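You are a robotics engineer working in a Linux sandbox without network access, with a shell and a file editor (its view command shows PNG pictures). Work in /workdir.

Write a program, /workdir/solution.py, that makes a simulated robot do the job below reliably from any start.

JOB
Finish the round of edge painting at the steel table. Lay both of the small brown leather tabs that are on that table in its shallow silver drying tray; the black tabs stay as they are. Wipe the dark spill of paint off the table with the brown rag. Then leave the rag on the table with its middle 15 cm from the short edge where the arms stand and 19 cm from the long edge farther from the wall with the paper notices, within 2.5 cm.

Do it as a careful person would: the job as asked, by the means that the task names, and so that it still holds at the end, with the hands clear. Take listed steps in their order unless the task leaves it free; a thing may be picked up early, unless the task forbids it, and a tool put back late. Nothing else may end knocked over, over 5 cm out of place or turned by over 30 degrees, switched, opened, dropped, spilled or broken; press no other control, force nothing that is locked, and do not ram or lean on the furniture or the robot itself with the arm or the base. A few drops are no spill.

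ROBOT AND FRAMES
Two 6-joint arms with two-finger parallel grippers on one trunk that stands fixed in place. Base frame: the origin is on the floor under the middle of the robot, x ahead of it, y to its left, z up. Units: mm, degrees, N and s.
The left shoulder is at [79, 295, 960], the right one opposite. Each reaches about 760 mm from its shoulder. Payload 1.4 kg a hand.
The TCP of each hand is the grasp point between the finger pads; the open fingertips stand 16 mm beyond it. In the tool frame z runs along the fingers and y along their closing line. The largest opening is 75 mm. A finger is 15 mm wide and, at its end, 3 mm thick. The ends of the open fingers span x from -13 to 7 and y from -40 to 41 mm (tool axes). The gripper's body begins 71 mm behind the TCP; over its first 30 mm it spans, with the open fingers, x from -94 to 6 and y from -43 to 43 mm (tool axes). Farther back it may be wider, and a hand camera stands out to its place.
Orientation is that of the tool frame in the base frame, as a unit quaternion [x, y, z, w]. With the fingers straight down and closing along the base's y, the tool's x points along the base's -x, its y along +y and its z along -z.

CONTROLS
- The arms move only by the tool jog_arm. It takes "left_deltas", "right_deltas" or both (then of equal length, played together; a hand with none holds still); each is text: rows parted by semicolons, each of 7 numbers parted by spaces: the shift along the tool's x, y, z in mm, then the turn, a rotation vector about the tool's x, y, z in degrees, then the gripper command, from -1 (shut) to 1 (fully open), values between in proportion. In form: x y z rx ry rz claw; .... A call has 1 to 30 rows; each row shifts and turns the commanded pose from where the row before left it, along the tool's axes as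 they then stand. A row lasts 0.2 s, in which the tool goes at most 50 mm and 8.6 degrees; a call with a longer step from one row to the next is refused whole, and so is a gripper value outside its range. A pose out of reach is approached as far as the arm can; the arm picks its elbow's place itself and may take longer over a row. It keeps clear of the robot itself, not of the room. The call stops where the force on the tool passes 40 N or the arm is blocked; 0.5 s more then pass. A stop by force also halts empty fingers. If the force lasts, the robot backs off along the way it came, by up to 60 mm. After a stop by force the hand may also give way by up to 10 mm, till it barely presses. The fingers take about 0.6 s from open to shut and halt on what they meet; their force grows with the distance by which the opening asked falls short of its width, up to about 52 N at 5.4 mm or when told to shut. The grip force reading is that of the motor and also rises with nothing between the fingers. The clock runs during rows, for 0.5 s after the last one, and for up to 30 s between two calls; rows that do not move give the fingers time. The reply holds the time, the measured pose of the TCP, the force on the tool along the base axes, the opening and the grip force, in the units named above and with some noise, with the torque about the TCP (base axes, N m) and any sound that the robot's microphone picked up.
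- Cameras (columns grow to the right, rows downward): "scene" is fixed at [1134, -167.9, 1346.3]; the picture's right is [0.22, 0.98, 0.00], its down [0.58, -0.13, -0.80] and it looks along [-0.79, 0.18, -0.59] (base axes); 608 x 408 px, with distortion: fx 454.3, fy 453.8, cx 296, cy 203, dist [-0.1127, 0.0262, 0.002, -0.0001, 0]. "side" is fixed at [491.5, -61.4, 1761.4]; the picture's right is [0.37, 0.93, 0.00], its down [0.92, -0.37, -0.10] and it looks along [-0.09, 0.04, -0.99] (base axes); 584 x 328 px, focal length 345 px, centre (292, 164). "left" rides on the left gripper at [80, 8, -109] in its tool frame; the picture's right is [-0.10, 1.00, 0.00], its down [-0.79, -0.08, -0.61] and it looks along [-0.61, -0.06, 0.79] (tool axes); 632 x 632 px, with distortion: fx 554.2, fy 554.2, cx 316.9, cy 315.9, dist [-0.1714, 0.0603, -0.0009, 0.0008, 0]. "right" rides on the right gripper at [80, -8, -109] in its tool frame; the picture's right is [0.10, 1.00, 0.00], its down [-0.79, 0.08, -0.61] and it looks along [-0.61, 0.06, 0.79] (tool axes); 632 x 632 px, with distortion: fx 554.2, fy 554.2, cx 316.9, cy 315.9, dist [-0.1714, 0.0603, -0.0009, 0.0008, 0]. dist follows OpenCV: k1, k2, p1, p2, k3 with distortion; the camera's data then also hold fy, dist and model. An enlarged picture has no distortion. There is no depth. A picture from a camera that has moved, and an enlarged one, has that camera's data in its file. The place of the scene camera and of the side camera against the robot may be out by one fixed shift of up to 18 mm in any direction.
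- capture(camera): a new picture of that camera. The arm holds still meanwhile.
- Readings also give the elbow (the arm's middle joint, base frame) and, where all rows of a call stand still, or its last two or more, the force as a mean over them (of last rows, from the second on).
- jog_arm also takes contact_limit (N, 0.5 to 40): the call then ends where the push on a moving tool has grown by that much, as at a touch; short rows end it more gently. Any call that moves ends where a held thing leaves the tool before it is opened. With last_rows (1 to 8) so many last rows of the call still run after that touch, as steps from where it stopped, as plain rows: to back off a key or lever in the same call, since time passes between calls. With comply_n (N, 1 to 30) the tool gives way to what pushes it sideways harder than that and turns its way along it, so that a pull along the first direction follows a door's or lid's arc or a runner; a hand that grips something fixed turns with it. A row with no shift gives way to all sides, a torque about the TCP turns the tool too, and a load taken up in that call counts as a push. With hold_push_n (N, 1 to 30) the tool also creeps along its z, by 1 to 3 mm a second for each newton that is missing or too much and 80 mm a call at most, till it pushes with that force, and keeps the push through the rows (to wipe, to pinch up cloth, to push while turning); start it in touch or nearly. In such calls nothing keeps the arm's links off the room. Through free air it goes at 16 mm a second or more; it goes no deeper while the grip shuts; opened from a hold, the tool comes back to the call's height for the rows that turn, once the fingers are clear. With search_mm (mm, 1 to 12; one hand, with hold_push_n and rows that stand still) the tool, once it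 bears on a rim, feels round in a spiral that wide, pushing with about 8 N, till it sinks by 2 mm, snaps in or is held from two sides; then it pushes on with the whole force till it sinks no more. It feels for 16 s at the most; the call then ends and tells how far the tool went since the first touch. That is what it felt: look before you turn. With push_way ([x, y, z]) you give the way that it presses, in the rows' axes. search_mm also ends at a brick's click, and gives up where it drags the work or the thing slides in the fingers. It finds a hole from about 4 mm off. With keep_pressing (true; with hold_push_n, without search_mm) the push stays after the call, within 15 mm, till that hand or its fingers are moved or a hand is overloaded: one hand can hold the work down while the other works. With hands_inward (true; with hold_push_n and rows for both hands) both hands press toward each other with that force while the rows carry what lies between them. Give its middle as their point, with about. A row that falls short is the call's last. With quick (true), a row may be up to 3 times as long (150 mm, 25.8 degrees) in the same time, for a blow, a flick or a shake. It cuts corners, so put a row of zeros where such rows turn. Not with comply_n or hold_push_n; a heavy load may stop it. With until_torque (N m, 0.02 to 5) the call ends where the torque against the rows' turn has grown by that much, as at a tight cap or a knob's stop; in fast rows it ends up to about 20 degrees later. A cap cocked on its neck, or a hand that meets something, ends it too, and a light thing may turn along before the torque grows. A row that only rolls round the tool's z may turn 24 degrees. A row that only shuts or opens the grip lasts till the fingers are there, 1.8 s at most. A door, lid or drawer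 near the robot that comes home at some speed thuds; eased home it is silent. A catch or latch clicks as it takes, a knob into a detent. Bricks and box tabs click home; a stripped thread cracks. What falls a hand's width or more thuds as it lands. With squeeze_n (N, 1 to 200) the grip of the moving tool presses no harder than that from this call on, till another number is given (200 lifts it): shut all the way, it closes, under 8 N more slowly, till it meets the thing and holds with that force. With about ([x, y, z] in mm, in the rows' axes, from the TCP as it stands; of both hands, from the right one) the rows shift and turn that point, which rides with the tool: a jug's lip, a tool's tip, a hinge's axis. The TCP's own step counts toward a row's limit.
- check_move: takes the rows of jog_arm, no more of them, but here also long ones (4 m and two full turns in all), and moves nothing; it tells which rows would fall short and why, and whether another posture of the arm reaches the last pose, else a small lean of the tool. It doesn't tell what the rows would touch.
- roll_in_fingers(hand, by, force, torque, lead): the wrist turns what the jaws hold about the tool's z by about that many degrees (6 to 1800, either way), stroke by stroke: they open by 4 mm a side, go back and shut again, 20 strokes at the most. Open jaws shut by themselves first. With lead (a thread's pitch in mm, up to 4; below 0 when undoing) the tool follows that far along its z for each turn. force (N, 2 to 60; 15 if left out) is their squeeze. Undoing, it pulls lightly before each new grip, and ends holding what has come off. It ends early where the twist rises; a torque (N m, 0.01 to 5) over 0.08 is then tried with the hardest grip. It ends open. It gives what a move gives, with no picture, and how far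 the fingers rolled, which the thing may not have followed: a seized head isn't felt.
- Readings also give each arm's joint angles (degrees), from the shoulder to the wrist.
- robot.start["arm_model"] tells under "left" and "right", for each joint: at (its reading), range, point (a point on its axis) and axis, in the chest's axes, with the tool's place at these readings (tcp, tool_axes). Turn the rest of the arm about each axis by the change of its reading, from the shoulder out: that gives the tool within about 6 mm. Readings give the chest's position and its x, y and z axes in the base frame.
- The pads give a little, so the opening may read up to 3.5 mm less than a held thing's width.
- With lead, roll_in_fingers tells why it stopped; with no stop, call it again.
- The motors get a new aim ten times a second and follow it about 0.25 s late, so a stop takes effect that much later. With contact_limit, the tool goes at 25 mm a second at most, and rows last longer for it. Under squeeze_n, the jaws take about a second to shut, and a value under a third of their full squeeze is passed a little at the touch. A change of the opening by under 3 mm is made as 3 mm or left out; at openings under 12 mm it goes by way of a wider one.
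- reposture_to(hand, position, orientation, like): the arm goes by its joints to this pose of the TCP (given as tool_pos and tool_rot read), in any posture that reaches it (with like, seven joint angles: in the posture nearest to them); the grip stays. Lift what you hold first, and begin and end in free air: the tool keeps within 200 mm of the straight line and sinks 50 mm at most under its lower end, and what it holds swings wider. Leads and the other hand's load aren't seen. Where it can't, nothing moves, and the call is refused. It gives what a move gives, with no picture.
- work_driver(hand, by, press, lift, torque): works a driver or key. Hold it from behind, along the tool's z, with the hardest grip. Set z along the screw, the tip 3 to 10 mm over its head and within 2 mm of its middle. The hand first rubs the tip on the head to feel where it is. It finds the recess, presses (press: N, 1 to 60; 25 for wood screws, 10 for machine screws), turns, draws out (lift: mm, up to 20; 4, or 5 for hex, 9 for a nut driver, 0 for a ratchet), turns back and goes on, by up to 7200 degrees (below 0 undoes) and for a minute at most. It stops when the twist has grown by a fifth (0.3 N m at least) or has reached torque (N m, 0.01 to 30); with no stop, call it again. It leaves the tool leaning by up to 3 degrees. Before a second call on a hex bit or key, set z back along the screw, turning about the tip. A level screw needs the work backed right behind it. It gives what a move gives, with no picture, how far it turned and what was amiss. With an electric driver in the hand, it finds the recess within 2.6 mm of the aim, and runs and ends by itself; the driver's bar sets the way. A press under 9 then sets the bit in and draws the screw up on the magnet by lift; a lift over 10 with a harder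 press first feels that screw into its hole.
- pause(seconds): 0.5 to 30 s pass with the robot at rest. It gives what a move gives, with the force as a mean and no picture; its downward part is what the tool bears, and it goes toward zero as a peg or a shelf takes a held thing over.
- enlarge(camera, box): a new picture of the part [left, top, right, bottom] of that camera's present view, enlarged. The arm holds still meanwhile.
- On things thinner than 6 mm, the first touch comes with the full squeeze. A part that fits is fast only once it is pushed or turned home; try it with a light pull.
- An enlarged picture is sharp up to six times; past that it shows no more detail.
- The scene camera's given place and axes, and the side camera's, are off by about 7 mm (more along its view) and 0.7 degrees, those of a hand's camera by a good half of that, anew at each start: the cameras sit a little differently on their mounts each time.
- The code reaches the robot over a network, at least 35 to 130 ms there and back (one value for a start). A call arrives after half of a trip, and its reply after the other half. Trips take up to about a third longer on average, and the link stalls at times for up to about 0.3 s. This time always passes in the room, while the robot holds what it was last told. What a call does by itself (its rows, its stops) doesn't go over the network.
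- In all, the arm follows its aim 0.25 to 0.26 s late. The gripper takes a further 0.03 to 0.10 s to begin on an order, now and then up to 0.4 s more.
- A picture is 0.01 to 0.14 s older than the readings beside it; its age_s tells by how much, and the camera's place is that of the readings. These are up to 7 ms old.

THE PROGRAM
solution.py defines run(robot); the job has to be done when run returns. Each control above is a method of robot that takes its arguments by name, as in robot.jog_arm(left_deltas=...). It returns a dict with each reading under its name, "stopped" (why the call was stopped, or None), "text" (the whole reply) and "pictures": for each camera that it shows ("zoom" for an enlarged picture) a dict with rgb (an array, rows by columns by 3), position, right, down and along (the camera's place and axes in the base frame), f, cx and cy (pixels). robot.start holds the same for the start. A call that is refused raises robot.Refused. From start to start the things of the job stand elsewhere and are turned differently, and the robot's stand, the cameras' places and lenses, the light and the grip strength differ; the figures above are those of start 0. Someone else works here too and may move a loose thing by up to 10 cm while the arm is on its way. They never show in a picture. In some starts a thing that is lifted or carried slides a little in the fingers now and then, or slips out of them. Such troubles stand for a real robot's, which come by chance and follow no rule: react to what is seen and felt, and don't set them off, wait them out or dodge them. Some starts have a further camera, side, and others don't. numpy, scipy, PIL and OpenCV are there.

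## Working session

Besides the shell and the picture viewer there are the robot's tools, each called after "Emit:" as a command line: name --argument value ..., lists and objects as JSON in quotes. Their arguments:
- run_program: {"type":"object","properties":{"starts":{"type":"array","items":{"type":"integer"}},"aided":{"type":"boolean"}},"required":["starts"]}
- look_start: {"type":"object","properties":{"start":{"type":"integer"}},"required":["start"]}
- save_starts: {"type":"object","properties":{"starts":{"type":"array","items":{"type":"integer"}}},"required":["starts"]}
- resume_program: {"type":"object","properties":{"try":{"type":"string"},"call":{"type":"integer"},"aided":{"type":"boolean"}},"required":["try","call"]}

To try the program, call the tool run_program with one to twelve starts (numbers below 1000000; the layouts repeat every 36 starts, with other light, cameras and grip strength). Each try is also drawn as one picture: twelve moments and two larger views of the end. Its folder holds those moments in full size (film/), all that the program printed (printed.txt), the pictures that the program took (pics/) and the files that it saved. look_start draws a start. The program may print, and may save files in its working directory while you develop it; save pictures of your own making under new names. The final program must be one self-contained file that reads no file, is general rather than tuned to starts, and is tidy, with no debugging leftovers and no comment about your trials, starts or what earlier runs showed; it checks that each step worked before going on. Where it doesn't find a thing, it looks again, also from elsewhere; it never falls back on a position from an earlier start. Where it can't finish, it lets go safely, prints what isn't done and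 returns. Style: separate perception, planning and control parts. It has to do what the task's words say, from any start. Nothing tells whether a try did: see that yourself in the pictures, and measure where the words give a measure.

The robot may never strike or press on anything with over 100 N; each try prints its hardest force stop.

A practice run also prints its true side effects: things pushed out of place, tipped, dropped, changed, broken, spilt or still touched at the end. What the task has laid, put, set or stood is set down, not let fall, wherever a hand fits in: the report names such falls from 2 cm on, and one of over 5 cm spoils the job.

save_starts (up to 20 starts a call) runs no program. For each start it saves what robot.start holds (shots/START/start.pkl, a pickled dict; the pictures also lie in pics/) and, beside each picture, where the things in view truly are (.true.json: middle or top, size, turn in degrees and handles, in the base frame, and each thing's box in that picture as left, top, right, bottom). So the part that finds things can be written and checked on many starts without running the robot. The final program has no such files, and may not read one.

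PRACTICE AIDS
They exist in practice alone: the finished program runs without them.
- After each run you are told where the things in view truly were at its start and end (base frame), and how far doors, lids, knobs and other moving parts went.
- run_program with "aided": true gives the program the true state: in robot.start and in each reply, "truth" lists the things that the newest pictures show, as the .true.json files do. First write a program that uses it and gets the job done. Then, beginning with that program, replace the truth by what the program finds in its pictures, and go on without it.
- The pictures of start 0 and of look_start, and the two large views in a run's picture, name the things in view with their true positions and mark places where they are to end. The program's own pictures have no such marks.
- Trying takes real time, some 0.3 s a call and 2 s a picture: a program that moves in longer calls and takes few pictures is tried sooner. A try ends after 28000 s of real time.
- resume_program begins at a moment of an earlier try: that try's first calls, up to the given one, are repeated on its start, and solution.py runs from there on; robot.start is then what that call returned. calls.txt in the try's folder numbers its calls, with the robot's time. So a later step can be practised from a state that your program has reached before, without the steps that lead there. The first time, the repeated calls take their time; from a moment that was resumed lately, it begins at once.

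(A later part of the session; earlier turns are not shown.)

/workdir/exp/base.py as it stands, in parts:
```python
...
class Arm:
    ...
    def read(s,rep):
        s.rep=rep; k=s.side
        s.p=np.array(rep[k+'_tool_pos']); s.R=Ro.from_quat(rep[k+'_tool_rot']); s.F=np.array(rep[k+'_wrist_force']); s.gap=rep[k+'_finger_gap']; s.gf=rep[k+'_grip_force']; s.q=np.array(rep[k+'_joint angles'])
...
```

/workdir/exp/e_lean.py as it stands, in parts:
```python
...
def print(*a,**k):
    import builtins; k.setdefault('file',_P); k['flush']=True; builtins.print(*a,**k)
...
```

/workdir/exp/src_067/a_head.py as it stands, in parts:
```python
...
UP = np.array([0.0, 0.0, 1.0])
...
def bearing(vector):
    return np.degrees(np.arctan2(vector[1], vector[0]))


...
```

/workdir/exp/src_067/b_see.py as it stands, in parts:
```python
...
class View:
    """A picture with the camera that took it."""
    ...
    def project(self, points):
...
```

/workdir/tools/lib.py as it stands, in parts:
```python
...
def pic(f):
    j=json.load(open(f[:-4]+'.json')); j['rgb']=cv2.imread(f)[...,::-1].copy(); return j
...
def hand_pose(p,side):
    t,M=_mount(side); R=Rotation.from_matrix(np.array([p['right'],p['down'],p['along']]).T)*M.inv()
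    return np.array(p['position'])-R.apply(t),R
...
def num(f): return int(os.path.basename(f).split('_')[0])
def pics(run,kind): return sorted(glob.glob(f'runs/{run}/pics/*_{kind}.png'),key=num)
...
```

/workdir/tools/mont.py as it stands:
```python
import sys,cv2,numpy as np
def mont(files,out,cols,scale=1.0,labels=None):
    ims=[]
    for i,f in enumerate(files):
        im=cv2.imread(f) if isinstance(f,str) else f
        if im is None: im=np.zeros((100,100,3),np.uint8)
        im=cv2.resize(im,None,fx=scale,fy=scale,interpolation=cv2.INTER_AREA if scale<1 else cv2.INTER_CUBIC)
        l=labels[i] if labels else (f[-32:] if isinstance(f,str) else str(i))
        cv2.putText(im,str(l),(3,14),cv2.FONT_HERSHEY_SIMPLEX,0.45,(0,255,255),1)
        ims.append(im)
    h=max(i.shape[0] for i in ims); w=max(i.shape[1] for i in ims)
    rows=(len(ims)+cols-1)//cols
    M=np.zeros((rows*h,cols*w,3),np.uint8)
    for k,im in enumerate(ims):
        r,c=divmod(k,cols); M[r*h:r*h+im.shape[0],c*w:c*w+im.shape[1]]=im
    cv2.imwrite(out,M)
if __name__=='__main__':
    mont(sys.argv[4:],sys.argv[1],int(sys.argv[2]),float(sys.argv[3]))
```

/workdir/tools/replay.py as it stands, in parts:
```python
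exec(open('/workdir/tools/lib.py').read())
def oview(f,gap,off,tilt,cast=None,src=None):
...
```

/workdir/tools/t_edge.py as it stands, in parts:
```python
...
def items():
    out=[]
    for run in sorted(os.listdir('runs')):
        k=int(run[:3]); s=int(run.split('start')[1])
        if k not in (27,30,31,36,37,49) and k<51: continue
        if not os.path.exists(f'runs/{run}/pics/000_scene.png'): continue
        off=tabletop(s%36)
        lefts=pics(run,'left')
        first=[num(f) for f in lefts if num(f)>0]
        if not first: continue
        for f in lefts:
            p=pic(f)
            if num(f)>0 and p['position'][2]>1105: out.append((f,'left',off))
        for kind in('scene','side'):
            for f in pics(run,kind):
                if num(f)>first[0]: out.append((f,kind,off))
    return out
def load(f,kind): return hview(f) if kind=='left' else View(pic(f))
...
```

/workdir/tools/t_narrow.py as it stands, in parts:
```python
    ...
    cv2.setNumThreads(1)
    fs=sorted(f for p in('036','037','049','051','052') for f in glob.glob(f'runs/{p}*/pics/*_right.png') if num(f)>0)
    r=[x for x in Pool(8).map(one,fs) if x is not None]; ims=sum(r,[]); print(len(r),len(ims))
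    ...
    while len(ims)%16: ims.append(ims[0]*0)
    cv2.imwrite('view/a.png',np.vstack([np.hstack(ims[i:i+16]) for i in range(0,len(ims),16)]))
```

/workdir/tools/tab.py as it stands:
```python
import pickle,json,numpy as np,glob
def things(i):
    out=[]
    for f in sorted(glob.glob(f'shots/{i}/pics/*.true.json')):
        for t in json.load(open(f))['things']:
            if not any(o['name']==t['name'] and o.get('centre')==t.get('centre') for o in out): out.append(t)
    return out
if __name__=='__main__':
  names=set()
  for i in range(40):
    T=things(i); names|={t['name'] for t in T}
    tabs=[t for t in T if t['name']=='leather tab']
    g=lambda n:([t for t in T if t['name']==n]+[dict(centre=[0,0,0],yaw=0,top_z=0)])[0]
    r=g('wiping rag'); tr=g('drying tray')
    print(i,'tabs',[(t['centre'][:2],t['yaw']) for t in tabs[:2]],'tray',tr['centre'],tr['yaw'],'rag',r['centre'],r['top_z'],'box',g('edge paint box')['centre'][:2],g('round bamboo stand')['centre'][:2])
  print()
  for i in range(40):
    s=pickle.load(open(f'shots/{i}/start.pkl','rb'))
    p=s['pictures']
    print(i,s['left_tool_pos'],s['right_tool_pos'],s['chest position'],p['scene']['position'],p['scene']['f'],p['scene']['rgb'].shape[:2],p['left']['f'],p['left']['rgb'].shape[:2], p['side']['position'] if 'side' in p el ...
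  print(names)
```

Emit:
run_program --starts '[15010,15121,15232,15343,15454,15565,15676,15787,15898,16009,16120,16231]'

```text
start 15010: the program ran to its end; ended at 330 s after 372 calls; force stops 0; side effects: none; picture: runs/067_start15010/film.png
truly, at the start (base frame, mm): leather tab middle [392.0, -85.0, 751.0], turned -90.0 degrees; drying tray middle [600.0, -245.0, 758.0], turned 0.0 degrees; leather tab middle [422.0, -15.0, 751.0], turned -90.0 degrees; wiping rag middle [436.0, 143.0, 760.0], its own corners [[357.0, 187.0, 759.0], [362.0, 91.0, 762.0], [510.0, 70.0, 757.0], [502.0, 163.0, 760.0]], 39% lying open; pink paint box flap middle [364.0, -152.0, 807.0], turned to -0.0 degrees (shut 0.0, open 115.0); leather tab middle [340.0, -68.0, 751.0], turned -58.0 degrees; edge paint box middle [360.0, -194.0, 788.0], turned -95.0 degrees; pink box roller middle [358.0, -224.0, 794.0], turned to 0.0 degrees (shut 0.0, open 360.0); leather tab middle [419.0, -96.0, 754.0], turned -45.0 degrees; leather tab middle [324.0, 7.0, 751.0], turned -88.0 degrees; leather tab middle [432.0, -75.0, 759.0], turned 2.0 degrees; leather tab middle [423.0, -82.0, 753.0], turned -13.0 degrees; leather tab middle [429.0, -78.0, 755.0], turned -7.0 degrees; leather tab middle [425.0, -118.0, 755.0], turned -63.0 degrees; leather tab middle [370.0, 3.0, 751.0], turned -68.0 degrees; leather tab middle [346.0, 14.0, 751.0], turned -66.0 degrees
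truly, at the end (base frame, mm): leather tab middle [631.0, -246.0, 753.0], turned -86.0 degrees; drying tray middle [601.0, -245.0, 758.0], turned 0.0 degrees; leather tab middle [562.0, -246.0, 753.0], turned -174.0 degrees; wiping rag middle [449.0, 273.0, 760.0], its own corners [[372.0, 320.0, 759.0], [378.0, 217.0, 759.0], [525.0, 205.0, 766.0], [514.0, 295.0, 759.0]], 40% lying open; steel table top [930.0, 80.0, 750.0], turned -90.0 degrees; pink box roller middle [358.0, -224.0, 794.0], turned to 0.0 degrees (shut 0.0, open 360.0); edge paint box middle [360.0, -194.0, 788.0], turned -95.0 degrees; round bamboo stand middle [374.0, -198.0, 759.0], turned -90.0 degrees; pink paint box flap middle [364.0, -152.0, 807.0], turned to -0.0 degrees (shut 0.0, open 115.0); leather tab middle [444.0, -136.0, 755.0], turned -35.0 degrees; leather tab middle [460.0, -144.0, 761.0], turned 11.0 degrees; leather tab middle [470.0, -153.0, 753.0], turned 18.0 degrees; leather tab middle [484.0, -164.0, 753.0], turned -30.0 degrees; leather tab middle [425.0, -118.0, 755.0], turned -63.0 degrees; leather tab middle [473.0, -146.0, 759.0], turned -12.0 degrees; leather tab middle [475.0, -136.0, 755.0], turned -127.0 degrees
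truly, parts that move: pink paint box flap turns from 0 (shut) to 115 (open) degrees: -0 at the start, -0 to -0 on the way, -0 at the end; pink box roller turns from 0 (shut) to 360 (open) degrees: 0 at the start, 0 to 0 on the way, 0 at the end
Done.

start 15121: the program ran to its end; ended at 365 s after 393 calls; force stops 0; side effects: none; picture: runs/067_start15121/film.png
truly, at the start (base frame, mm): leather tab middle [373.0, -80.0, 751.0], turned -57.0 degrees; drying tray middle [600.0, -245.0, 758.0], turned 0.0 degrees; leather tab middle [422.0, -15.0, 751.0], turned -90.0 degrees; wiping rag middle [436.0, 143.0, 760.0], its own corners [[357.0, 187.0, 759.0], [362.0, 91.0, 762.0], [510.0, 70.0, 757.0], [502.0, 163.0, 760.0]], 39% lying open; steel table top [930.0, 80.0, 750.0], turned -90.0 degrees; pink paint box flap middle [364.0, -152.0, 807.0], turned to -0.0 degrees (shut 0.0, open 115.0); edge paint box middle [360.0, -194.0, 788.0], turned -95.0 degrees; leather tab middle [340.0, -68.0, 751.0], turned -58.0 degrees; pink box roller middle [358.0, -224.0, 794.0], turned to 0.0 degrees (shut 0.0, open 360.0); leather tab middle [419.0, -96.0, 754.0], turned -45.0 degrees; leather tab middle [324.0, 7.0, 751.0], turned -88.0 degrees; leather tab middle [432.0, -75.0, 759.0], turned 2.0 degrees; leather tab middle [423.0, -82.0, 753.0], turned -13.0 degrees; leather tab middle [425.0, -118.0, 755.0], turned -63.0 degrees; leather tab middle [429.0, -78.0, 755.0], turned -7.0 degrees; leather tab middle [370.0, 3.0, 751.0], turned -68.0 degrees
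truly, at the end (base frame, mm): leather tab middle [618.0, -251.0, 753.0], turned -174.0 degrees; drying tray middle [600.0, -245.0, 758.0], turned 0.0 degrees; leather tab middle [556.0, -247.0, 753.0], turned -173.0 degrees; wiping rag middle [446.0, 271.0, 760.0], its own corners [[372.0, 318.0, 759.0], [373.0, 216.0, 758.0], [521.0, 202.0, 761.0], [513.0, 294.0, 759.0]], 41% lying open; steel table top [930.0, 80.0, 750.0], turned -90.0 degrees; pink box roller middle [358.0, -224.0, 794.0], turned to 0.0 degrees (shut 0.0, open 360.0); edge paint box middle [360.0, -194.0, 788.0], turned -95.0 degrees; round bamboo stand middle [374.0, -198.0, 759.0], turned -90.0 degrees; pink paint box flap middle [364.0, -152.0, 807.0], turned to -0.0 degrees (shut 0.0, open 115.0); leather tab middle [444.0, -136.0, 755.0], turned -35.0 degrees; leather tab middle [460.0, -144.0, 761.0], turned 11.0 degrees; leather tab middle [484.0, -164.0, 753.0], turned -30.0 degrees; leather tab middle [425.0, -118.0, 755.0], turned -63.0 degrees; leather tab middle [473.0, -146.0, 759.0], turned -12.0 degrees; leather tab middle [439.0, -123.0, 752.0], turned 10.0 degrees; leather tab middle [466.0, -123.0, 759.0], turned -11.0 degrees
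truly, parts that move: pink paint box flap turns from 0 (shut) to 115 (open) degrees: -0 at the start, -0 to -0 on the way, -0 at the end; pink box roller turns from 0 (shut) to 360 (open) degrees: 0 at the start, 0 to 0 on the way, 0 at the end
Done.

start 15232: the program ran to its end; ended at 329 s after 341 calls; force stops 0; side effects: none; picture: runs/067_start15232/film.png
truly, at the start (base frame, mm): leather tab middle [318.0, -26.0, 751.0], turned -73.0 degrees; drying tray middle [550.0, -195.0, 758.0], turned 0.0 degrees; leather tab middle [372.0, 35.0, 751.0], turned -90.0 degrees; wiping rag middle [386.0, 193.0, 760.0], its own corners [[307.0, 237.0, 759.0], [312.0, 141.0, 762.0], [460.0, 120.0, 757.0], [452.0, 213.0, 760.0]], 39% lying open; steel table top [880.0, 130.0, 750.0], turned -90.0 degrees; pink paint box flap middle [314.0, -102.0, 807.0], turned to -0.0 degrees (shut 0.0, open 115.0); edge paint box middle [310.0, -144.0, 788.0], turned -95.0 degrees; leather tab middle [290.0, -18.0, 751.0], turned -58.0 degrees; pink box roller middle [308.0, -174.0, 794.0], turned to 0.0 degrees (shut 0.0, open 360.0); leather tab middle [369.0, -46.0, 754.0], turned -45.0 degrees; leather tab middle [382.0, -26.0, 759.0], turned 2.0 degrees; leather tab middle [274.0, 57.0, 751.0], turned -88.0 degrees; leather tab middle [373.0, -32.0, 753.0], turned -13.0 degrees; leather tab middle [379.0, -28.0, 755.0], turned -7.0 degrees; leather tab middle [375.0, -68.0, 755.0], turned -63.0 degrees; leather tab middle [320.0, 53.0, 751.0], turned -68.0 degrees
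truly, at the end (base frame, mm): leather tab middle [583.0, -197.0, 753.0], turned -81.0 degrees; drying tray middle [550.0, -195.0, 758.0], turned 0.0 degrees; leather tab middle [515.0, -202.0, 753.0], turned -170.0 degrees; wiping rag middle [396.0, 324.0, 760.0], its own corners [[322.0, 372.0, 759.0], [321.0, 271.0, 756.0], [470.0, 254.0, 758.0], [461.0, 347.0, 760.0]], 39% lying open; steel table top [880.0, 130.0, 750.0], turned -90.0 degrees; pink box roller middle [308.0, -174.0, 794.0], turned to 0.0 degrees (shut 0.0, open 360.0); edge paint box middle [310.0, -144.0, 788.0], turned -95.0 degrees; round bamboo stand middle [324.0, -149.0, 759.0], turned -90.0 degrees; pink paint box flap middle [314.0, -102.0, 807.0], turned to -0.0 degrees (shut 0.0, open 115.0); leather tab middle [434.0, -114.0, 753.0], turned -30.0 degrees; leather tab middle [410.0, -94.0, 761.0], turned 11.0 degrees; leather tab middle [394.0, -86.0, 755.0], turned -35.0 degrees; leather tab middle [448.0, 123.0, 751.0], turned -40.0 degrees; leather tab middle [423.0, -96.0, 759.0], turned -12.0 degrees; leather tab middle [297.0, 64.0, 751.0], turned -66.0 degrees; leather tab middle [274.0, 57.0, 751.0], turned -88.0 degrees
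truly, parts that move: pink paint box flap turns from 0 (shut) to 115 (open) degrees: -0 at the start, -0 to -0 on the way, -0 at the end; pink box roller turns from 0 (shut) to 360 (open) degrees: 0 at the start, 0 to 0 on the way, 0 at the end
Done.

start 15343: the program ran to its end; ended at 434 s after 470 calls; force stops 0; side effects: none; picture: runs/067_start15343/film.png
truly, at the start (base frame, mm): leather tab middle [372.0, -35.0, 751.0], turned 171.0 degrees; drying tray middle [600.0, -195.0, 758.0], turned 0.0 degrees; leather tab middle [422.0, 35.0, 751.0], turned -90.0 degrees; wiping rag middle [436.0, 193.0, 760.0], its own corners [[357.0, 237.0, 759.0], [362.0, 141.0, 762.0], [510.0, 120.0, 757.0], [502.0, 213.0, 760.0]], 39% lying open; steel table top [930.0, 130.0, 750.0], turned -90.0 degrees; pink paint box flap middle [364.0, -102.0, 807.0], turned to -0.0 degrees (shut 0.0, open 115.0); edge paint box middle [360.0, -144.0, 788.0], turned -95.0 degrees; pink box roller middle [358.0, -174.0, 794.0], turned to 0.0 degrees (shut 0.0, open 360.0); leather tab middle [340.0, -18.0, 751.0], turned -58.0 degrees; round bamboo stand middle [374.0, -149.0, 759.0], turned -90.0 degrees; leather tab middle [419.0, -46.0, 754.0], turned -45.0 degrees; leather tab middle [425.0, -68.0, 755.0], turned -63.0 degrees; leather tab middle [432.0, -26.0, 759.0], turned 2.0 degrees; leather tab middle [423.0, -32.0, 753.0], turned -13.0 degrees; leather tab middle [429.0, -28.0, 755.0], turned -7.0 degrees; leather tab middle [443.0, -49.0, 759.0], turned -43.0 degrees
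truly, at the end (base frame, mm): leather tab middle [545.0, -188.0, 753.0], turned -172.0 degrees; drying tray middle [600.0, -195.0, 758.0], turned 0.0 degrees; leather tab middle [602.0, -187.0, 753.0], turned -174.0 degrees; wiping rag middle [436.0, 325.0, 760.0], its own corners [[358.0, 367.0, 759.0], [368.0, 266.0, 755.0], [517.0, 259.0, 757.0], [500.0, 347.0, 759.0]], 41% lying open; steel table top [930.0, 130.0, 750.0], turned -90.0 degrees; pink box roller middle [358.0, -174.0, 794.0], turned to 0.0 degrees (shut 0.0, open 360.0); edge paint box middle [360.0, -144.0, 788.0], turned -95.0 degrees; round bamboo stand middle [374.0, -149.0, 759.0], turned -90.0 degrees; pink paint box flap middle [364.0, -102.0, 807.0], turned to -0.0 degrees (shut 0.0, open 115.0); leather tab middle [347.0, 64.0, 751.0], turned -66.0 degrees; leather tab middle [324.0, 57.0, 751.0], turned -88.0 degrees; leather tab middle [370.0, 53.0, 751.0], turned -68.0 degrees; leather tab middle [499.0, 125.0, 751.0], turned -47.0 degrees; leather tab middle [460.0, -94.0, 761.0], turned 11.0 degrees; leather tab middle [484.0, -114.0, 753.0], turned -30.0 degrees; leather tab middle [444.0, -86.0, 755.0], turned -35.0 degrees
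truly, parts that move: pink paint box flap turns from 0 (shut) to 115 (open) degrees: -0 at the start, -0 to -0 on the way, -0 at the end; pink box roller turns from 0 (shut) to 360 (open) degrees: 0 at the start, 0 to 0 on the way, 0 at the end
Done.

start 15454: the program ran to its end; ended at 387 s after 508 calls; force stops 0; side effects: none; picture: runs/067_start15454/film.png
truly, at the start (base frame, mm): leather tab middle [424.0, -24.0, 751.0], turned 59.0 degrees; drying tray middle [650.0, -195.0, 758.0], turned 0.0 degrees; leather tab middle [457.0, 43.0, 751.0], turned 166.0 degrees; wiping rag middle [486.0, 193.0, 760.0], its own corners [[407.0, 237.0, 759.0], [412.0, 141.0, 762.0], [560.0, 120.0, 757.0], [552.0, 213.0, 760.0]], 39% lying open; steel table top [980.0, 130.0, 750.0], turned -90.0 degrees; leather tab middle [374.0, 57.0, 751.0], turned -88.0 degrees; leather tab middle [397.0, 64.0, 751.0], turned -66.0 degrees; leather tab middle [420.0, 53.0, 751.0], turned -68.0 degrees; leather tab middle [489.0, 77.0, 751.0], turned -40.0 degrees; leather tab middle [497.0, 64.0, 753.0], turned -79.0 degrees; leather tab middle [520.0, 75.0, 752.0], turned 75.0 degrees; leather tab middle [549.0, 126.0, 751.0], turned -45.0 degrees; leather tab middle [532.0, 80.0, 754.0], turned 33.0 degrees; leather tab middle [390.0, -18.0, 751.0], turned -58.0 degrees; pink box roller middle [408.0, -174.0, 794.0], turned to 0.0 degrees (shut 0.0, open 360.0); leather tab middle [515.0, 52.0, 751.0], turned -96.0 degrees
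truly, at the end (base frame, mm): leather tab middle [602.0, -204.0, 753.0], turned 12.0 degrees; drying tray middle [650.0, -195.0, 758.0], turned 0.0 degrees; leather tab middle [669.0, -201.0, 753.0], turned -168.0 degrees; wiping rag middle [489.0, 330.0, 760.0], its own corners [[407.0, 368.0, 759.0], [424.0, 267.0, 756.0], [573.0, 271.0, 756.0], [551.0, 361.0, 760.0]], 41% lying open; steel table top [980.0, 130.0, 750.0], turned -90.0 degrees; pink box roller middle [408.0, -174.0, 794.0], turned to 0.0 degrees (shut 0.0, open 360.0); edge paint box middle [410.0, -144.0, 788.0], turned -95.0 degrees; round bamboo stand middle [424.0, -149.0, 759.0], turned -90.0 degrees; pink paint box flap middle [414.0, -102.0, 807.0], turned to -0.0 degrees (shut 0.0, open 115.0); leather tab middle [374.0, 57.0, 751.0], turned -88.0 degrees; leather tab middle [397.0, 64.0, 751.0], turned -66.0 degrees
truly, parts that move: pink box roller turns from 0 (shut) to 360 (open) degrees: 0 at the start, 0 to 0 on the way, 0 at the end; pink paint box flap turns from 0 (shut) to 115 (open) degrees: -0 at the start, -0 to -0 on the way, -0 at the end
Done.

start 15565: the program ran to its end; ended at 340 s after 353 calls; force stops 0; side effects: none; picture: runs/067_start15565/film.png
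truly, at the start (base frame, mm): leather tab middle [342.0, -135.0, 751.0], turned -90.0 degrees; drying tray middle [550.0, -295.0, 758.0], turned 0.0 degrees; leather tab middle [372.0, -65.0, 751.0], turned -90.0 degrees; wiping rag middle [386.0, 93.0, 760.0], its own corners [[307.0, 137.0, 759.0], [312.0, 41.0, 762.0], [460.0, 20.0, 757.0], [452.0, 113.0, 760.0]], 39% lying open; pink paint box flap middle [314.0, -202.0, 807.0], turned to -0.0 degrees (shut 0.0, open 115.0); leather tab middle [382.0, -126.0, 759.0], turned 2.0 degrees; leather tab middle [393.0, -149.0, 759.0], turned -43.0 degrees; leather tab middle [379.0, -128.0, 755.0], turned -7.0 degrees; leather tab middle [391.0, -145.0, 756.0], turned 31.0 degrees; leather tab middle [369.0, -146.0, 754.0], turned -45.0 degrees; leather tab middle [393.0, -125.0, 756.0], turned 56.0 degrees; leather tab middle [375.0, -168.0, 755.0], turned -63.0 degrees; leather tab middle [373.0, -132.0, 753.0], turned -13.0 degrees; leather tab middle [384.0, -156.0, 752.0], turned 20.0 degrees; leather tab middle [380.0, -140.0, 751.0], turned 13.0 degrees; leather tab middle [391.0, -95.0, 758.0], turned 54.0 degrees
truly, at the end (base frame, mm): leather tab middle [576.0, -298.0, 753.0], turned -92.0 degrees; drying tray middle [550.0, -295.0, 758.0], turned 0.0 degrees; leather tab middle [514.0, -298.0, 753.0], turned -179.0 degrees; wiping rag middle [398.0, 219.0, 760.0], its own corners [[324.0, 266.0, 760.0], [323.0, 165.0, 761.0], [470.0, 146.0, 761.0], [466.0, 238.0, 759.0]], 41% lying open; steel table top [880.0, 30.0, 750.0], turned -90.0 degrees; pink box roller middle [308.0, -274.0, 794.0], turned to 0.0 degrees (shut 0.0, open 360.0); edge paint box middle [310.0, -244.0, 788.0], turned -95.0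 degrees; pink paint box flap middle [314.0, -202.0, 807.0], turned to -0.0 degrees (shut 0.0, open 115.0); round bamboo stand middle [324.0, -249.0, 759.0], turned -90.0 degrees; leather tab middle [410.0, -194.0, 761.0], turned 11.0 degrees; leather tab middle [394.0, -186.0, 755.0], turned -35.0 degrees; leather tab middle [420.0, -203.0, 753.0], turned 18.0 degrees; leather tab middle [434.0, -214.0, 753.0], turned -30.0 degrees; leather tab middle [423.0, -196.0, 759.0], turned -12.0 degrees; leather tab middle [375.0, -168.0, 755.0], turned -63.0 degrees; leather tab middle [389.0, -173.0, 752.0], turned 10.0 degrees
truly, parts that move: pink paint box flap turns from 0 (shut) to 115 (open) degrees: -0 at the start, -0 to -0 on the way, -0 at the end; pink box roller turns from 0 (shut) to 360 (open) degrees: 0 at the start, 0 to 0 on the way, 0 at the end
Done.

start 15676: the program ran to its end; ended at 325 s after 370 calls; force stops 0; side effects: none; picture: runs/067_start15676/film.png
truly, at the start (base frame, mm): leather tab middle [392.0, -85.0, 751.0], turned -90.0 degrees; drying tray middle [600.0, -245.0, 758.0], turned 0.0 degrees; leather tab middle [410.0, -7.0, 751.0], turned 91.0 degrees; wiping rag middle [436.0, 143.0, 760.0], its own corners [[357.0, 187.0, 759.0], [362.0, 91.0, 762.0], [510.0, 70.0, 757.0], [502.0, 163.0, 760.0]], 39% lying open; steel table top [930.0, 80.0, 750.0], turned -90.0 degrees; pink paint box flap middle [364.0, -152.0, 807.0], turned to -0.0 degrees (shut 0.0, open 115.0); leather tab middle [499.0, 76.0, 751.0], turned -45.0 degrees; leather tab middle [340.0, -68.0, 751.0], turned -58.0 degrees; edge paint box middle [360.0, -194.0, 788.0], turned -95.0 degrees; leather tab middle [439.0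, 27.0, 751.0], turned -40.0 degrees; leather tab middle [324.0, 7.0, 751.0], turned -88.0 degrees; pink box roller middle [358.0, -224.0, 794.0], turned to 0.0 degrees (shut 0.0, open 360.0); leather tab middle [482.0, 30.0, 754.0], turned 33.0 degrees; leather tab middle [470.0, 25.0, 752.0], turned 75.0 degrees; leather tab middle [447.0, 14.0, 753.0], turned -79.0 degrees; leather tab middle [519.0, 42.0, 758.0], turned 1.0 degrees
truly, at the end (base frame, mm): leather tab middle [620.0, -247.0, 753.0], turned -83.0 degrees; drying tray middle [600.0, -245.0, 758.0], turned 0.0 degrees; leather tab middle [558.0, -247.0, 753.0], turned 6.0 degrees; wiping rag middle [442.0, 278.0, 760.0], its own corners [[364.0, 321.0, 759.0], [372.0, 219.0, 759.0], [521.0, 213.0, 766.0], [509.0, 303.0, 759.0]], 40% lying open; steel table top [930.0, 80.0, 750.0], turned -90.0 degrees; pink box roller middle [358.0, -224.0, 794.0], turned to -0.0 degrees (shut 0.0, open 360.0); edge paint box middle [360.0, -194.0, 788.0], turned -94.0 degrees; round bamboo stand middle [374.0, -199.0, 759.0], turned -90.0 degrees; pink paint box flap middle [363.0, -153.0, 808.0], turned to 2.5 degrees (shut 0.0, open 115.0); leather tab middle [444.0, -137.0, 755.0], turned -35.0 degrees; leather tab middle [460.0, -144.0, 761.0], turned 11.0 degrees; leather tab middle [470.0, -153.0, 753.0], turned 18.0 degrees; leather tab middle [484.0, -164.0, 753.0], turned -30.0 degrees; leather tab middle [425.0, -118.0, 755.0], turned -63.0 degrees; leather tab middle [473.0, -146.0, 759.0], turned -12.0 degrees; leather tab middle [475.0, -136.0, 755.0], turned -127.0 degrees
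truly, parts that move: pink paint box flap turns from 0 (shut) to 115 (open) degrees: -0 at the start, -0 to 2.5 on the way, 2.5 at the end; pink box roller turns from 0 (shut) to 360 (open) degrees: 0 at the start, 0 to 0 on the way, -0 at the end
Done.

start 15787: the program ran to its end; ended at 358 s after 395 calls; force stops 0; side effects: none; picture: runs/067_start15787/film.png
truly, at the start (base frame, mm): leather tab middle [442.0, -85.0, 751.0], turned -90.0 degrees; drying tray middle [650.0, -245.0, 758.0], turned 0.0 degrees; leather tab middle [472.0, -15.0, 751.0], turned -90.0 degrees; wiping rag middle [486.0, 143.0, 760.0], its own corners [[407.0, 187.0, 759.0], [412.0, 91.0, 762.0], [560.0, 70.0, 757.0], [552.0, 163.0, 760.0]], 39% lying open; steel table top [980.0, 80.0, 750.0], turned -90.0 degrees; pink paint box flap middle [414.0, -152.0, 807.0], turned to -0.0 degrees (shut 0.0, open 115.0); edge paint box middle [410.0, -194.0, 788.0], turned -95.0 degrees; leather tab middle [390.0, -68.0, 751.0], turned -58.0 degrees; pink box roller middle [408.0, -224.0, 794.0], turned to 0.0 degrees (shut 0.0, open 360.0); leather tab middle [374.0, 7.0, 751.0], turned -88.0 degrees; leather tab middle [396.0, 14.0, 751.0], turned -66.0 degrees; round bamboo stand middle [424.0, -198.0, 759.0], turned -90.0 degrees; leather tab middle [420.0, 3.0, 751.0], turned -68.0 degrees; leather tab middle [469.0, -96.0, 754.0], turned -45.0 degrees; leather tab middle [473.0, -82.0, 753.0], turned -13.0 degrees; leather tab middle [475.0, -118.0, 755.0], turned -63.0 degrees
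truly, at the end (base frame, mm): leather tab middle [615.0, -247.0, 753.0], turned -87.0 degrees; drying tray middle [651.0, -245.0, 758.0], turned 0.0 degrees; leather tab middle [693.0, -246.0, 753.0], turned -174.0 degrees; wiping rag middle [499.0, 274.0, 760.0], its own corners [[429.0, 324.0, 759.0], [424.0, 223.0, 761.0], [568.0, 199.0, 765.0], [567.0, 290.0, 759.0]], 40% lying open; steel table top [980.0, 80.0, 750.0], turned -90.0 degrees; pink box roller middle [408.0, -224.0, 794.0], turned to 0.0 degrees (shut 0.0, open 360.0); edge paint box middle [410.0, -194.0, 788.0], turned -95.0 degrees; round bamboo stand middle [424.0, -198.0, 759.0], turned -90.0 degrees; pink paint box flap middle [414.0, -152.0, 807.0], turned to -0.0 degrees (shut 0.0, open 115.0); leather tab middle [494.0, -137.0, 755.0], turned -35.0 degrees; leather tab middle [510.0, -144.0, 761.0], turned 11.0 degrees; leather tab middle [475.0, -118.0, 755.0], turned -63.0 degrees; leather tab middle [390.0, -68.0, 751.0], turned -58.0 degrees; leather tab middle [534.0, -164.0, 753.0], turned -30.0 degrees; leather tab middle [523.0, -146.0, 759.0], turned -12.0 degrees; leather tab middle [469.0, -96.0, 755.0], turned -45.0 degrees
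truly, parts that move: pink paint box flap turns from 0 (shut) to 115 (open) degrees: -0 at the start, -0 to -0 on the way, -0 at the end; pink box roller turns from 0 (shut) to 360 (open) degrees: 0 at the start, 0 to 0 on the way, 0 at the end
Done.

start 15898: the program ran to its end; ended at 345 s after 377 calls; force stops 0; side effects: none; picture: runs/067_start15898/film.png
truly, at the start (base frame, mm): leather tab middle [392.0, -85.0, 751.0], turned -90.0 degrees; drying tray middle [600.0, -245.0, 758.0], turned 0.0 degrees; leather tab middle [422.0, -15.0, 751.0], turned -90.0 degrees; wiping rag middle [436.0, 143.0, 760.0], its own corners [[357.0, 187.0, 759.0], [362.0, 91.0, 762.0], [510.0, 70.0, 757.0], [502.0, 163.0, 760.0]], 39% lying open; steel table top [930.0, 80.0, 750.0], turned -90.0 degrees; pink paint box flap middle [364.0, -152.0, 807.0], turned to -0.0 degrees (shut 0.0, open 115.0); edge paint box middle [360.0, -194.0, 788.0], turned -95.0 degrees; pink box roller middle [358.0, -224.0, 794.0], turned to 0.0 degrees (shut 0.0, open 360.0); round bamboo stand middle [374.0, -198.0, 759.0], turned -90.0 degrees; leather tab middle [425.0, -118.0, 755.0], turned -63.0 degrees; leather tab middle [419.0, -96.0, 754.0], turned -45.0 degrees; leather tab middle [444.0, -136.0, 755.0], turned -35.0 degrees; leather tab middle [460.0, -144.0, 761.0], turned 11.0 degrees; leather tab middle [439.0, -123.0, 752.0], turned 10.0 degrees; leather tab middle [443.0, -98.0, 759.0], turned -43.0 degrees; leather tab middle [434.0, -106.0, 752.0], turned 20.0 degrees
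truly, at the end (base frame, mm): leather tab middle [632.0, -253.0, 753.0], turned -84.0 degrees; drying tray middle [600.0, -245.0, 758.0], turned 0.0 degrees; leather tab middle [567.0, -256.0, 753.0], turned -173.0 degrees; wiping rag middle [445.0, 274.0, 760.0], its own corners [[371.0, 322.0, 759.0], [370.0, 222.0, 761.0], [517.0, 202.0, 764.0], [511.0, 293.0, 759.0]], 40% lying open; steel table top [930.0, 80.0, 750.0], turned -90.0 degrees; pink box roller middle [358.0, -224.0, 794.0], turned to 0.0 degrees (shut 0.0, open 360.0); edge paint box middle [360.0, -194.0, 788.0], turned -95.0 degrees; round bamboo stand middle [374.0, -198.0, 759.0], turned -90.0 degrees; pink paint box flap middle [364.0, -152.0, 807.0], turned to -0.0 degrees (shut 0.0, open 115.0); leather tab middle [444.0, -136.0, 755.0], turned -35.0 degrees; leather tab middle [460.0, -144.0, 761.0], turned 11.0 degrees; leather tab middle [470.0, -153.0, 753.0], turned 18.0 degrees; leather tab middle [484.0, -164.0, 753.0], turned -30.0 degrees; leather tab middle [425.0, -118.0, 755.0], turned -63.0 degrees; leather tab middle [473.0, -146.0, 759.0], turned -12.0 degrees; leather tab middle [475.0, -136.0, 755.0], turned -127.0 degrees
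truly, parts that move: pink paint box flap turns from 0 (shut) to 115 (open) degrees: -0 at the start, -0 to -0 on the way, -0 at the end; pink box roller turns from 0 (shut) to 360 (open) degrees: 0 at the start, 0 to 0 on the way, 0 at the end
Done.

start 16009: the program ran to its end; ended at 340 s after 383 calls; force stops 0; side effects: none; picture: runs/067_start16009/film.png
truly, at the start (base frame, mm): leather tab middle [392.0, -135.0, 751.0], turned -90.0 degrees; drying tray middle [600.0, -295.0, 758.0], turned 0.0 degrees; leather tab middle [422.0, -65.0, 751.0], turned -90.0 degrees; wiping rag middle [436.0, 93.0, 760.0], its own corners [[357.0, 137.0, 759.0], [362.0, 41.0, 762.0], [510.0, 20.0, 757.0], [502.0, 113.0, 760.0]], 39% lying open; steel table top [930.0, 30.0, 750.0], turned -90.0 degrees; pink paint box flap middle [364.0, -202.0, 807.0], turned to -0.0 degrees (shut 0.0, open 115.0); edge paint box middle [360.0, -244.0, 788.0], turned -95.0 degrees; pink box roller middle [358.0, -274.0, 794.0], turned to 0.0 degrees (shut 0.0, open 360.0); leather tab middle [340.0, -118.0, 751.0], turned -58.0 degrees; leather tab middle [324.0, -43.0, 751.0], turned -88.0 degrees; round bamboo stand middle [374.0, -249.0, 759.0], turned -90.0 degrees; leather tab middle [419.0, -146.0, 754.0], turned -45.0 degrees; leather tab middle [346.0, -36.0, 751.0], turned -66.0 degrees; leather tab middle [425.0, -168.0, 755.0], turned -63.0 degrees; leather tab middle [432.0, -126.0, 759.0], turned 2.0 degrees; leather tab middle [423.0, -132.0, 753.0], turned -13.0 degrees
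truly, at the end (base frame, mm): leather tab middle [619.0, -289.0, 753.0], turned -89.0 degrees; drying tray middle [600.0, -295.0, 758.0], turned 0.0 degrees; leather tab middle [562.0, -294.0, 753.0], turned -180.0 degrees; wiping rag middle [451.0, 218.0, 760.0], its own corners [[379.0, 269.0, 759.0], [374.0, 168.0, 760.0], [518.0, 142.0, 764.0], [519.0, 233.0, 759.0]], 40% lying open; steel table top [930.0, 30.0, 750.0], turned -90.0 degrees; pink box roller middle [358.0, -274.0, 794.0], turned to 0.0 degrees (shut 0.0, open 360.0); edge paint box middle [360.0, -244.0, 788.0], turned -95.0 degrees; pink paint box flap middle [364.0, -202.0, 807.0], turned to -0.0 degrees (shut 0.0, open 115.0); round bamboo stand middle [374.0, -249.0, 759.0], turned -90.0 degrees; leather tab middle [444.0, -187.0, 755.0], turned -35.0 degrees; leather tab middle [460.0, -194.0, 761.0], turned 11.0 degrees; leather tab middle [425.0, -168.0, 755.0], turned -63.0 degrees; leather tab middle [470.0, -203.0, 753.0], turned 18.0 degrees; leather tab middle [439.0, -173.0, 752.0], turned 10.0 degrees; leather tab middle [484.0, -214.0, 753.0], turned -30.0 degrees; leather tab middle [473.0, -196.0, 759.0], turned -12.0 degrees
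truly, parts that move: pink paint box flap turns from 0 (shut) to 115 (open) degrees: -0 at the start, -0 to -0 on the way, -0 at the end; pink box roller turns from 0 (shut) to 360 (open) degrees: 0 at the start, 0 to 0 on the way, 0 at the end
Done.

start 16120: the program ran to its end; ended at 351 s after 386 calls; force stops 0; side effects: none; picture: runs/067_start16120/film.png
truly, at the start (base frame, mm): leather tab middle [392.0, -85.0, 751.0], turned -90.0 degrees; drying tray middle [600.0, -245.0, 758.0], turned 0.0 degrees; leather tab middle [422.0, -15.0, 751.0], turned -90.0 degrees; wiping rag middle [436.0, 143.0, 760.0], its own corners [[357.0, 187.0, 759.0], [362.0, 91.0, 762.0], [510.0, 70.0, 757.0], [502.0, 163.0, 760.0]], 39% lying open; steel table top [930.0, 80.0, 750.0], turned -90.0 degrees; pink paint box flap middle [364.0, -152.0, 807.0], turned to -0.0 degrees (shut 0.0, open 115.0); edge paint box middle [360.0, -194.0, 788.0], turned -95.0 degrees; leather tab middle [340.0, -68.0, 751.0], turned -58.0 degrees; pink box roller middle [358.0, -224.0, 794.0], turned to 0.0 degrees (shut 0.0, open 360.0); leather tab middle [419.0, -96.0, 754.0], turned -45.0 degrees; leather tab middle [324.0, 7.0, 751.0], turned -88.0 degrees; leather tab middle [432.0, -76.0, 759.0], turned 2.0 degrees; leather tab middle [423.0, -82.0, 753.0], turned -13.0 degrees; leather tab middle [429.0, -78.0, 755.0], turned -7.0 degrees; leather tab middle [425.0, -118.0, 755.0], turned -63.0 degrees; leather tab middle [370.0, 3.0, 751.0], turned -68.0 degrees
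truly, at the end (base frame, mm): leather tab middle [633.0, -234.0, 753.0], turned -86.0 degrees; drying tray middle [601.0, -245.0, 758.0], turned 0.0 degrees; leather tab middle [561.0, -241.0, 753.0], turned -174.0 degrees; wiping rag middle [445.0, 277.0, 760.0], its own corners [[373.0, 327.0, 759.0], [369.0, 227.0, 761.0], [514.0, 204.0, 766.0], [513.0, 295.0, 759.0]], 40% lying open; steel table top [930.0, 80.0, 750.0], turned -90.0 degrees; pink box roller middle [358.0, -224.0, 794.0], turned to 0.0 degrees (shut 0.0, open 360.0); edge paint box middle [360.0, -194.0, 788.0], turned -95.0 degrees; round bamboo stand middle [374.0, -199.0, 759.0], turned -90.0 degrees; pink paint box flap middle [364.0, -152.0, 807.0], turned to -0.0 degrees (shut 0.0, open 115.0); leather tab middle [444.0, -137.0, 755.0], turned -35.0 degrees; leather tab middle [460.0, -144.0, 761.0], turned 11.0 degrees; leather tab middle [470.0, -153.0, 753.0], turned 18.0 degrees; leather tab middle [484.0, -164.0, 753.0], turned -30.0 degrees; leather tab middle [425.0, -118.0, 755.0], turned -63.0 degrees; leather tab middle [473.0, -146.0, 759.0], turned -12.0 degrees; leather tab middle [439.0, -123.0, 752.0], turned 10.0 degrees
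truly, parts that move: pink paint box flap turns from 0 (shut) to 115 (open) degrees: -0 at the start, -0 to -0 on the way, -0 at the end; pink box roller turns from 0 (shut) to 360 (open) degrees: 0 at the start, 0 to 0 on the way, 0 at the end
Done.

start 16231: the program ran to its end; ended at 378 s after 384 calls; force stops 0; side effects: none; picture: runs/067_start16231/film.png
truly, at the start (base frame, mm): leather tab middle [392.0, -85.0, 751.0], turned -90.0 degrees; drying tray middle [600.0, -245.0, 758.0], turned 0.0 degrees; leather tab middle [422.0, -15.0, 751.0], turned -90.0 degrees; wiping rag middle [436.0, 143.0, 760.0], its own corners [[357.0, 187.0, 759.0], [362.0, 91.0, 762.0], [510.0, 70.0, 757.0], [502.0, 163.0, 760.0]], 39% lying open; steel table top [930.0, 80.0, 750.0], turned -90.0 degrees; pink paint box flap middle [364.0, -152.0, 807.0], turned to -0.0 degrees (shut 0.0, open 115.0); edge paint box middle [360.0, -194.0, 788.0], turned -95.0 degrees; leather tab middle [340.0, -68.0, 751.0], turned -58.0 degrees; pink box roller middle [358.0, -224.0, 794.0], turned to 0.0 degrees (shut 0.0, open 360.0); leather tab middle [419.0, -96.0, 754.0], turned -45.0 degrees; round bamboo stand middle [374.0, -198.0, 759.0], turned -90.0 degrees; leather tab middle [324.0, 7.0, 751.0], turned -88.0 degrees; leather tab middle [425.0, -118.0, 755.0], turned -63.0 degrees; leather tab middle [423.0, -82.0, 753.0], turned -13.0 degrees; leather tab middle [432.0, -75.0, 759.0], turned 2.0 degrees; leather tab middle [429.0, -78.0, 755.0], turned -7.0 degrees
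truly, at the end (base frame, mm): leather tab middle [635.0, -243.0, 753.0], turned -85.0 degrees; drying tray middle [603.0, -245.0, 758.0], turned 0.0 degrees; leather tab middle [564.0, -239.0, 753.0], turned -171.0 degrees; wiping rag middle [443.0, 275.0, 760.0], its own corners [[367.0, 322.0, 759.0], [372.0, 220.0, 760.0], [515.0, 205.0, 767.0], [510.0, 295.0, 759.0]], 40% lying open; steel table top [930.0, 80.0, 750.0], turned -90.0 degrees; pink box roller middle [358.0, -224.0, 794.0], turned to 0.0 degrees (shut 0.0, open 360.0); edge paint box middle [360.0, -194.0, 788.0], turned -95.0 degrees; round bamboo stand middle [374.0, -198.0, 759.0], turned -90.0 degrees; pink paint box flap middle [364.0, -152.0, 807.0], turned to -0.0 degrees (shut 0.0, open 115.0); leather tab middle [444.0, -136.0, 755.0], turned -35.0 degrees; leather tab middle [460.0, -144.0, 761.0], turned 11.0 degrees; leather tab middle [470.0, -153.0, 753.0], turned 18.0 degrees; leather tab middle [484.0, -164.0, 753.0], turned -30.0 degrees; leather tab middle [425.0, -118.0, 755.0], turned -63.0 degrees; leather tab middle [473.0, -146.0, 759.0], turned -12.0 degrees; leather tab middle [475.0, -136.0, 755.0], turned -127.0 degrees
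truly, parts that move: pink paint box flap turns from 0 (shut) to 115 (open) degrees: -0 at the start, -0 to -0 on the way, -0 at the end; pink box roller turns from 0 (shut) to 360 (open) degrees: 0 at the start, 0 to 0 on the way, 0 at the end
Done.
```

```bash
cd /workdir && python3 - <<'EOF'
exec(open('/workdir/tools/lib.py').read())
run='067_start15676'
last=None; keep=[]
for f in pics(run,'right')[1:]:
    pos,R=hand_pose(json.load(open(f[:-4]+'.json')),'right')
    if last is None or np.linalg.norm(pos-last)>3: print(num(f),np.int32(pos).tolist(),'y',round(bearing(R.apply([-1,0,0]))),'l',round(np.degrees(np.arccos(-R.apply(UP)[2]))),end=' | '); keep.append(f)
    last=pos
print([num(f) for f in pics(run,'zoom')],[num(f) for f in pics(run,'scene')])
low=[f for f in keep if num(f)>150 and hand_pose(json.load(open(f[:-4]+'.json')),'right')[0][2]<870]
ims=[cv2.putText(cv2.resize(cv2.imread(f),(420,420)),str(num(f)),(5,20),0,0.7,(0,255,255),2) for f in low[:4]]
cv2.imwrite('view/a.png',np.hstack(ims))
EOF
```

```text
8 [498, -242, 934] y 8 l 12 | 13 [541, -255, 838] y 5 l 18 | 20 [350, -30, 946] y 43 l 0 | 26 [408, -5, 855] y 40 l 0 | 38 [503, -255, 945] y 6 l 7 | 48 [355, -180, 976] y 22 l 1 | 54 [412, -2, 825] y 89 l 1 | 68 [407, -2, 779] y 90 l 1 | 90 [405, -5, 800] y 90 l 2 | 129 [498, -255, 931] y 6 l 12 | 136 [499, -255, 947] y 6 l 7 | 142 [459, -283, 939] y 3 l 6 | 151 [558, -282, 931] y 2 l 19 | 157 [463, -162, 936] y 19 l 5 | 163 [396, -74, 857] y 34 l 1 | 169 [343, -179, 971] y 22 l 1 | 175 [389, -81, 820] y -2 l 1 | 189 [389, -82, 779] y -2 l 1 | 195 [389, -83, 776] y -2 l 1 | 217 [387, -87, 802] y -2 l 1 | 236 [612, -247, 808] y 5 l 25 | 263 [500, -250, 932] y 6 l 5 | [29, 33, 57, 71, 166, 178, 192, 198] [0, 2, 44, 99, 234, 268, 358, 398]
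```

View /workdir/view/a.png

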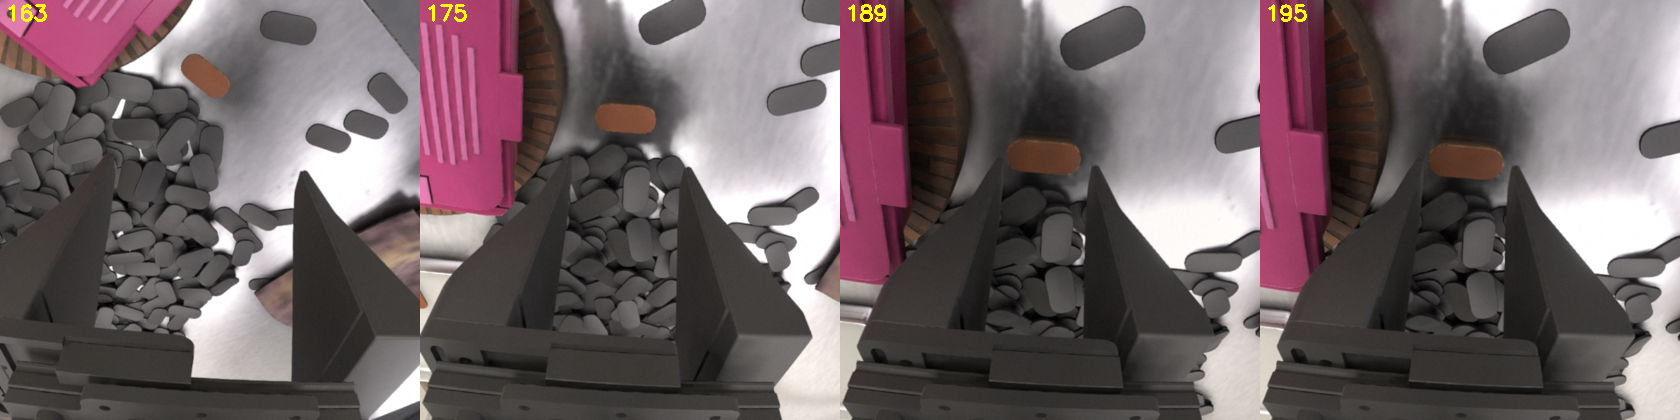

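```bash
cd /workdir && python3 - <<'EOF'
exec(open('/workdir/tools/lib.py').read())
run='067_start15676'; D='runs/'+run+'/pics/'
v=View(pic(D+'000_scene.png')); c=np.int32(v.project([364,-160,800]))
crop=lambda f:cv2.resize(cv2.imread(f)[c[1]-25:c[1]+25,c[0]-40:c[0]+40],None,fx=3,fy=3,interpolation=cv2.INTER_CUBIC).astype(int)
fs=pics(run,'scene')[1:]; ref=crop(fs[0])
top=np.hstack([crop(f) for f in fs]); bot=np.hstack([np.clip(128+4*(crop(f)-ref),0,255) for f in fs])
ims=[cv2.putText(cv2.resize(cv2.imread(D+f+'_right.png'),(560,560)),f,(5,20),0,0.7,(0,255,255),2) for f in ('197','217','219')]
a=np.uint8(np.vstack([top,bot])); b=np.hstack(ims)
cv2.imwrite('view/a.png',np.vstack([a[:,:1680] if a.shape[1]>=1680 else np.pad(a,((0,0),(0,1680-a.shape[1]),(0,0))),b])); print([num(f) for f in fs])
EOF
sed -n 170,222p runs/067_start15676/calls.txt | awk '{printf "%s:%s:%s ",$1,$2,substr($4,1,3)}'
```

```text
[2, 44, 99, 234, 268, 358, 398]
170:135.8:cap 171:136.0:enl 172:137.0:jog 173:138.0:jog 174:138.0:cap 175:139.1:pau 176:139.1:cap 177:139.2:enl 178:140.3:jog 179:141.2:jog 180:142.2:jog 181:143.2:jog 182:144.1:jog 183:145.1:jog 184:146.0:jog 185:147.0:jog 186:147.9:jog 187:148.9:jog 188:149.8:jog 189:150.8:jog 190:152.7:jog 191:154.5:jog 192:156.8:jog 193:156.9:cap 194:158.0:pau 195:158.0:cap 196:158.1:che 197:158.2:che 198:158.2:che 199:158.2:che 200:158.3:che 201:158.3:che 202:158.4:che 203:158.4:che 204:158.5:che 205:158.5:che 206:158.6:che 207:158.6:che 208:158.6:che 209:161.9:jog 210:161.9:cap 211:162.5:cap 212:163.0:cap 213:164.1:pau 214:164.1:cap 215:165.8:jog 216:167.0:jog 217:168.1:jog 218:169.3:jog 219:170.4:jog 220:171.6:jog 221:172.7:jog 222:173.7:jog 
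```

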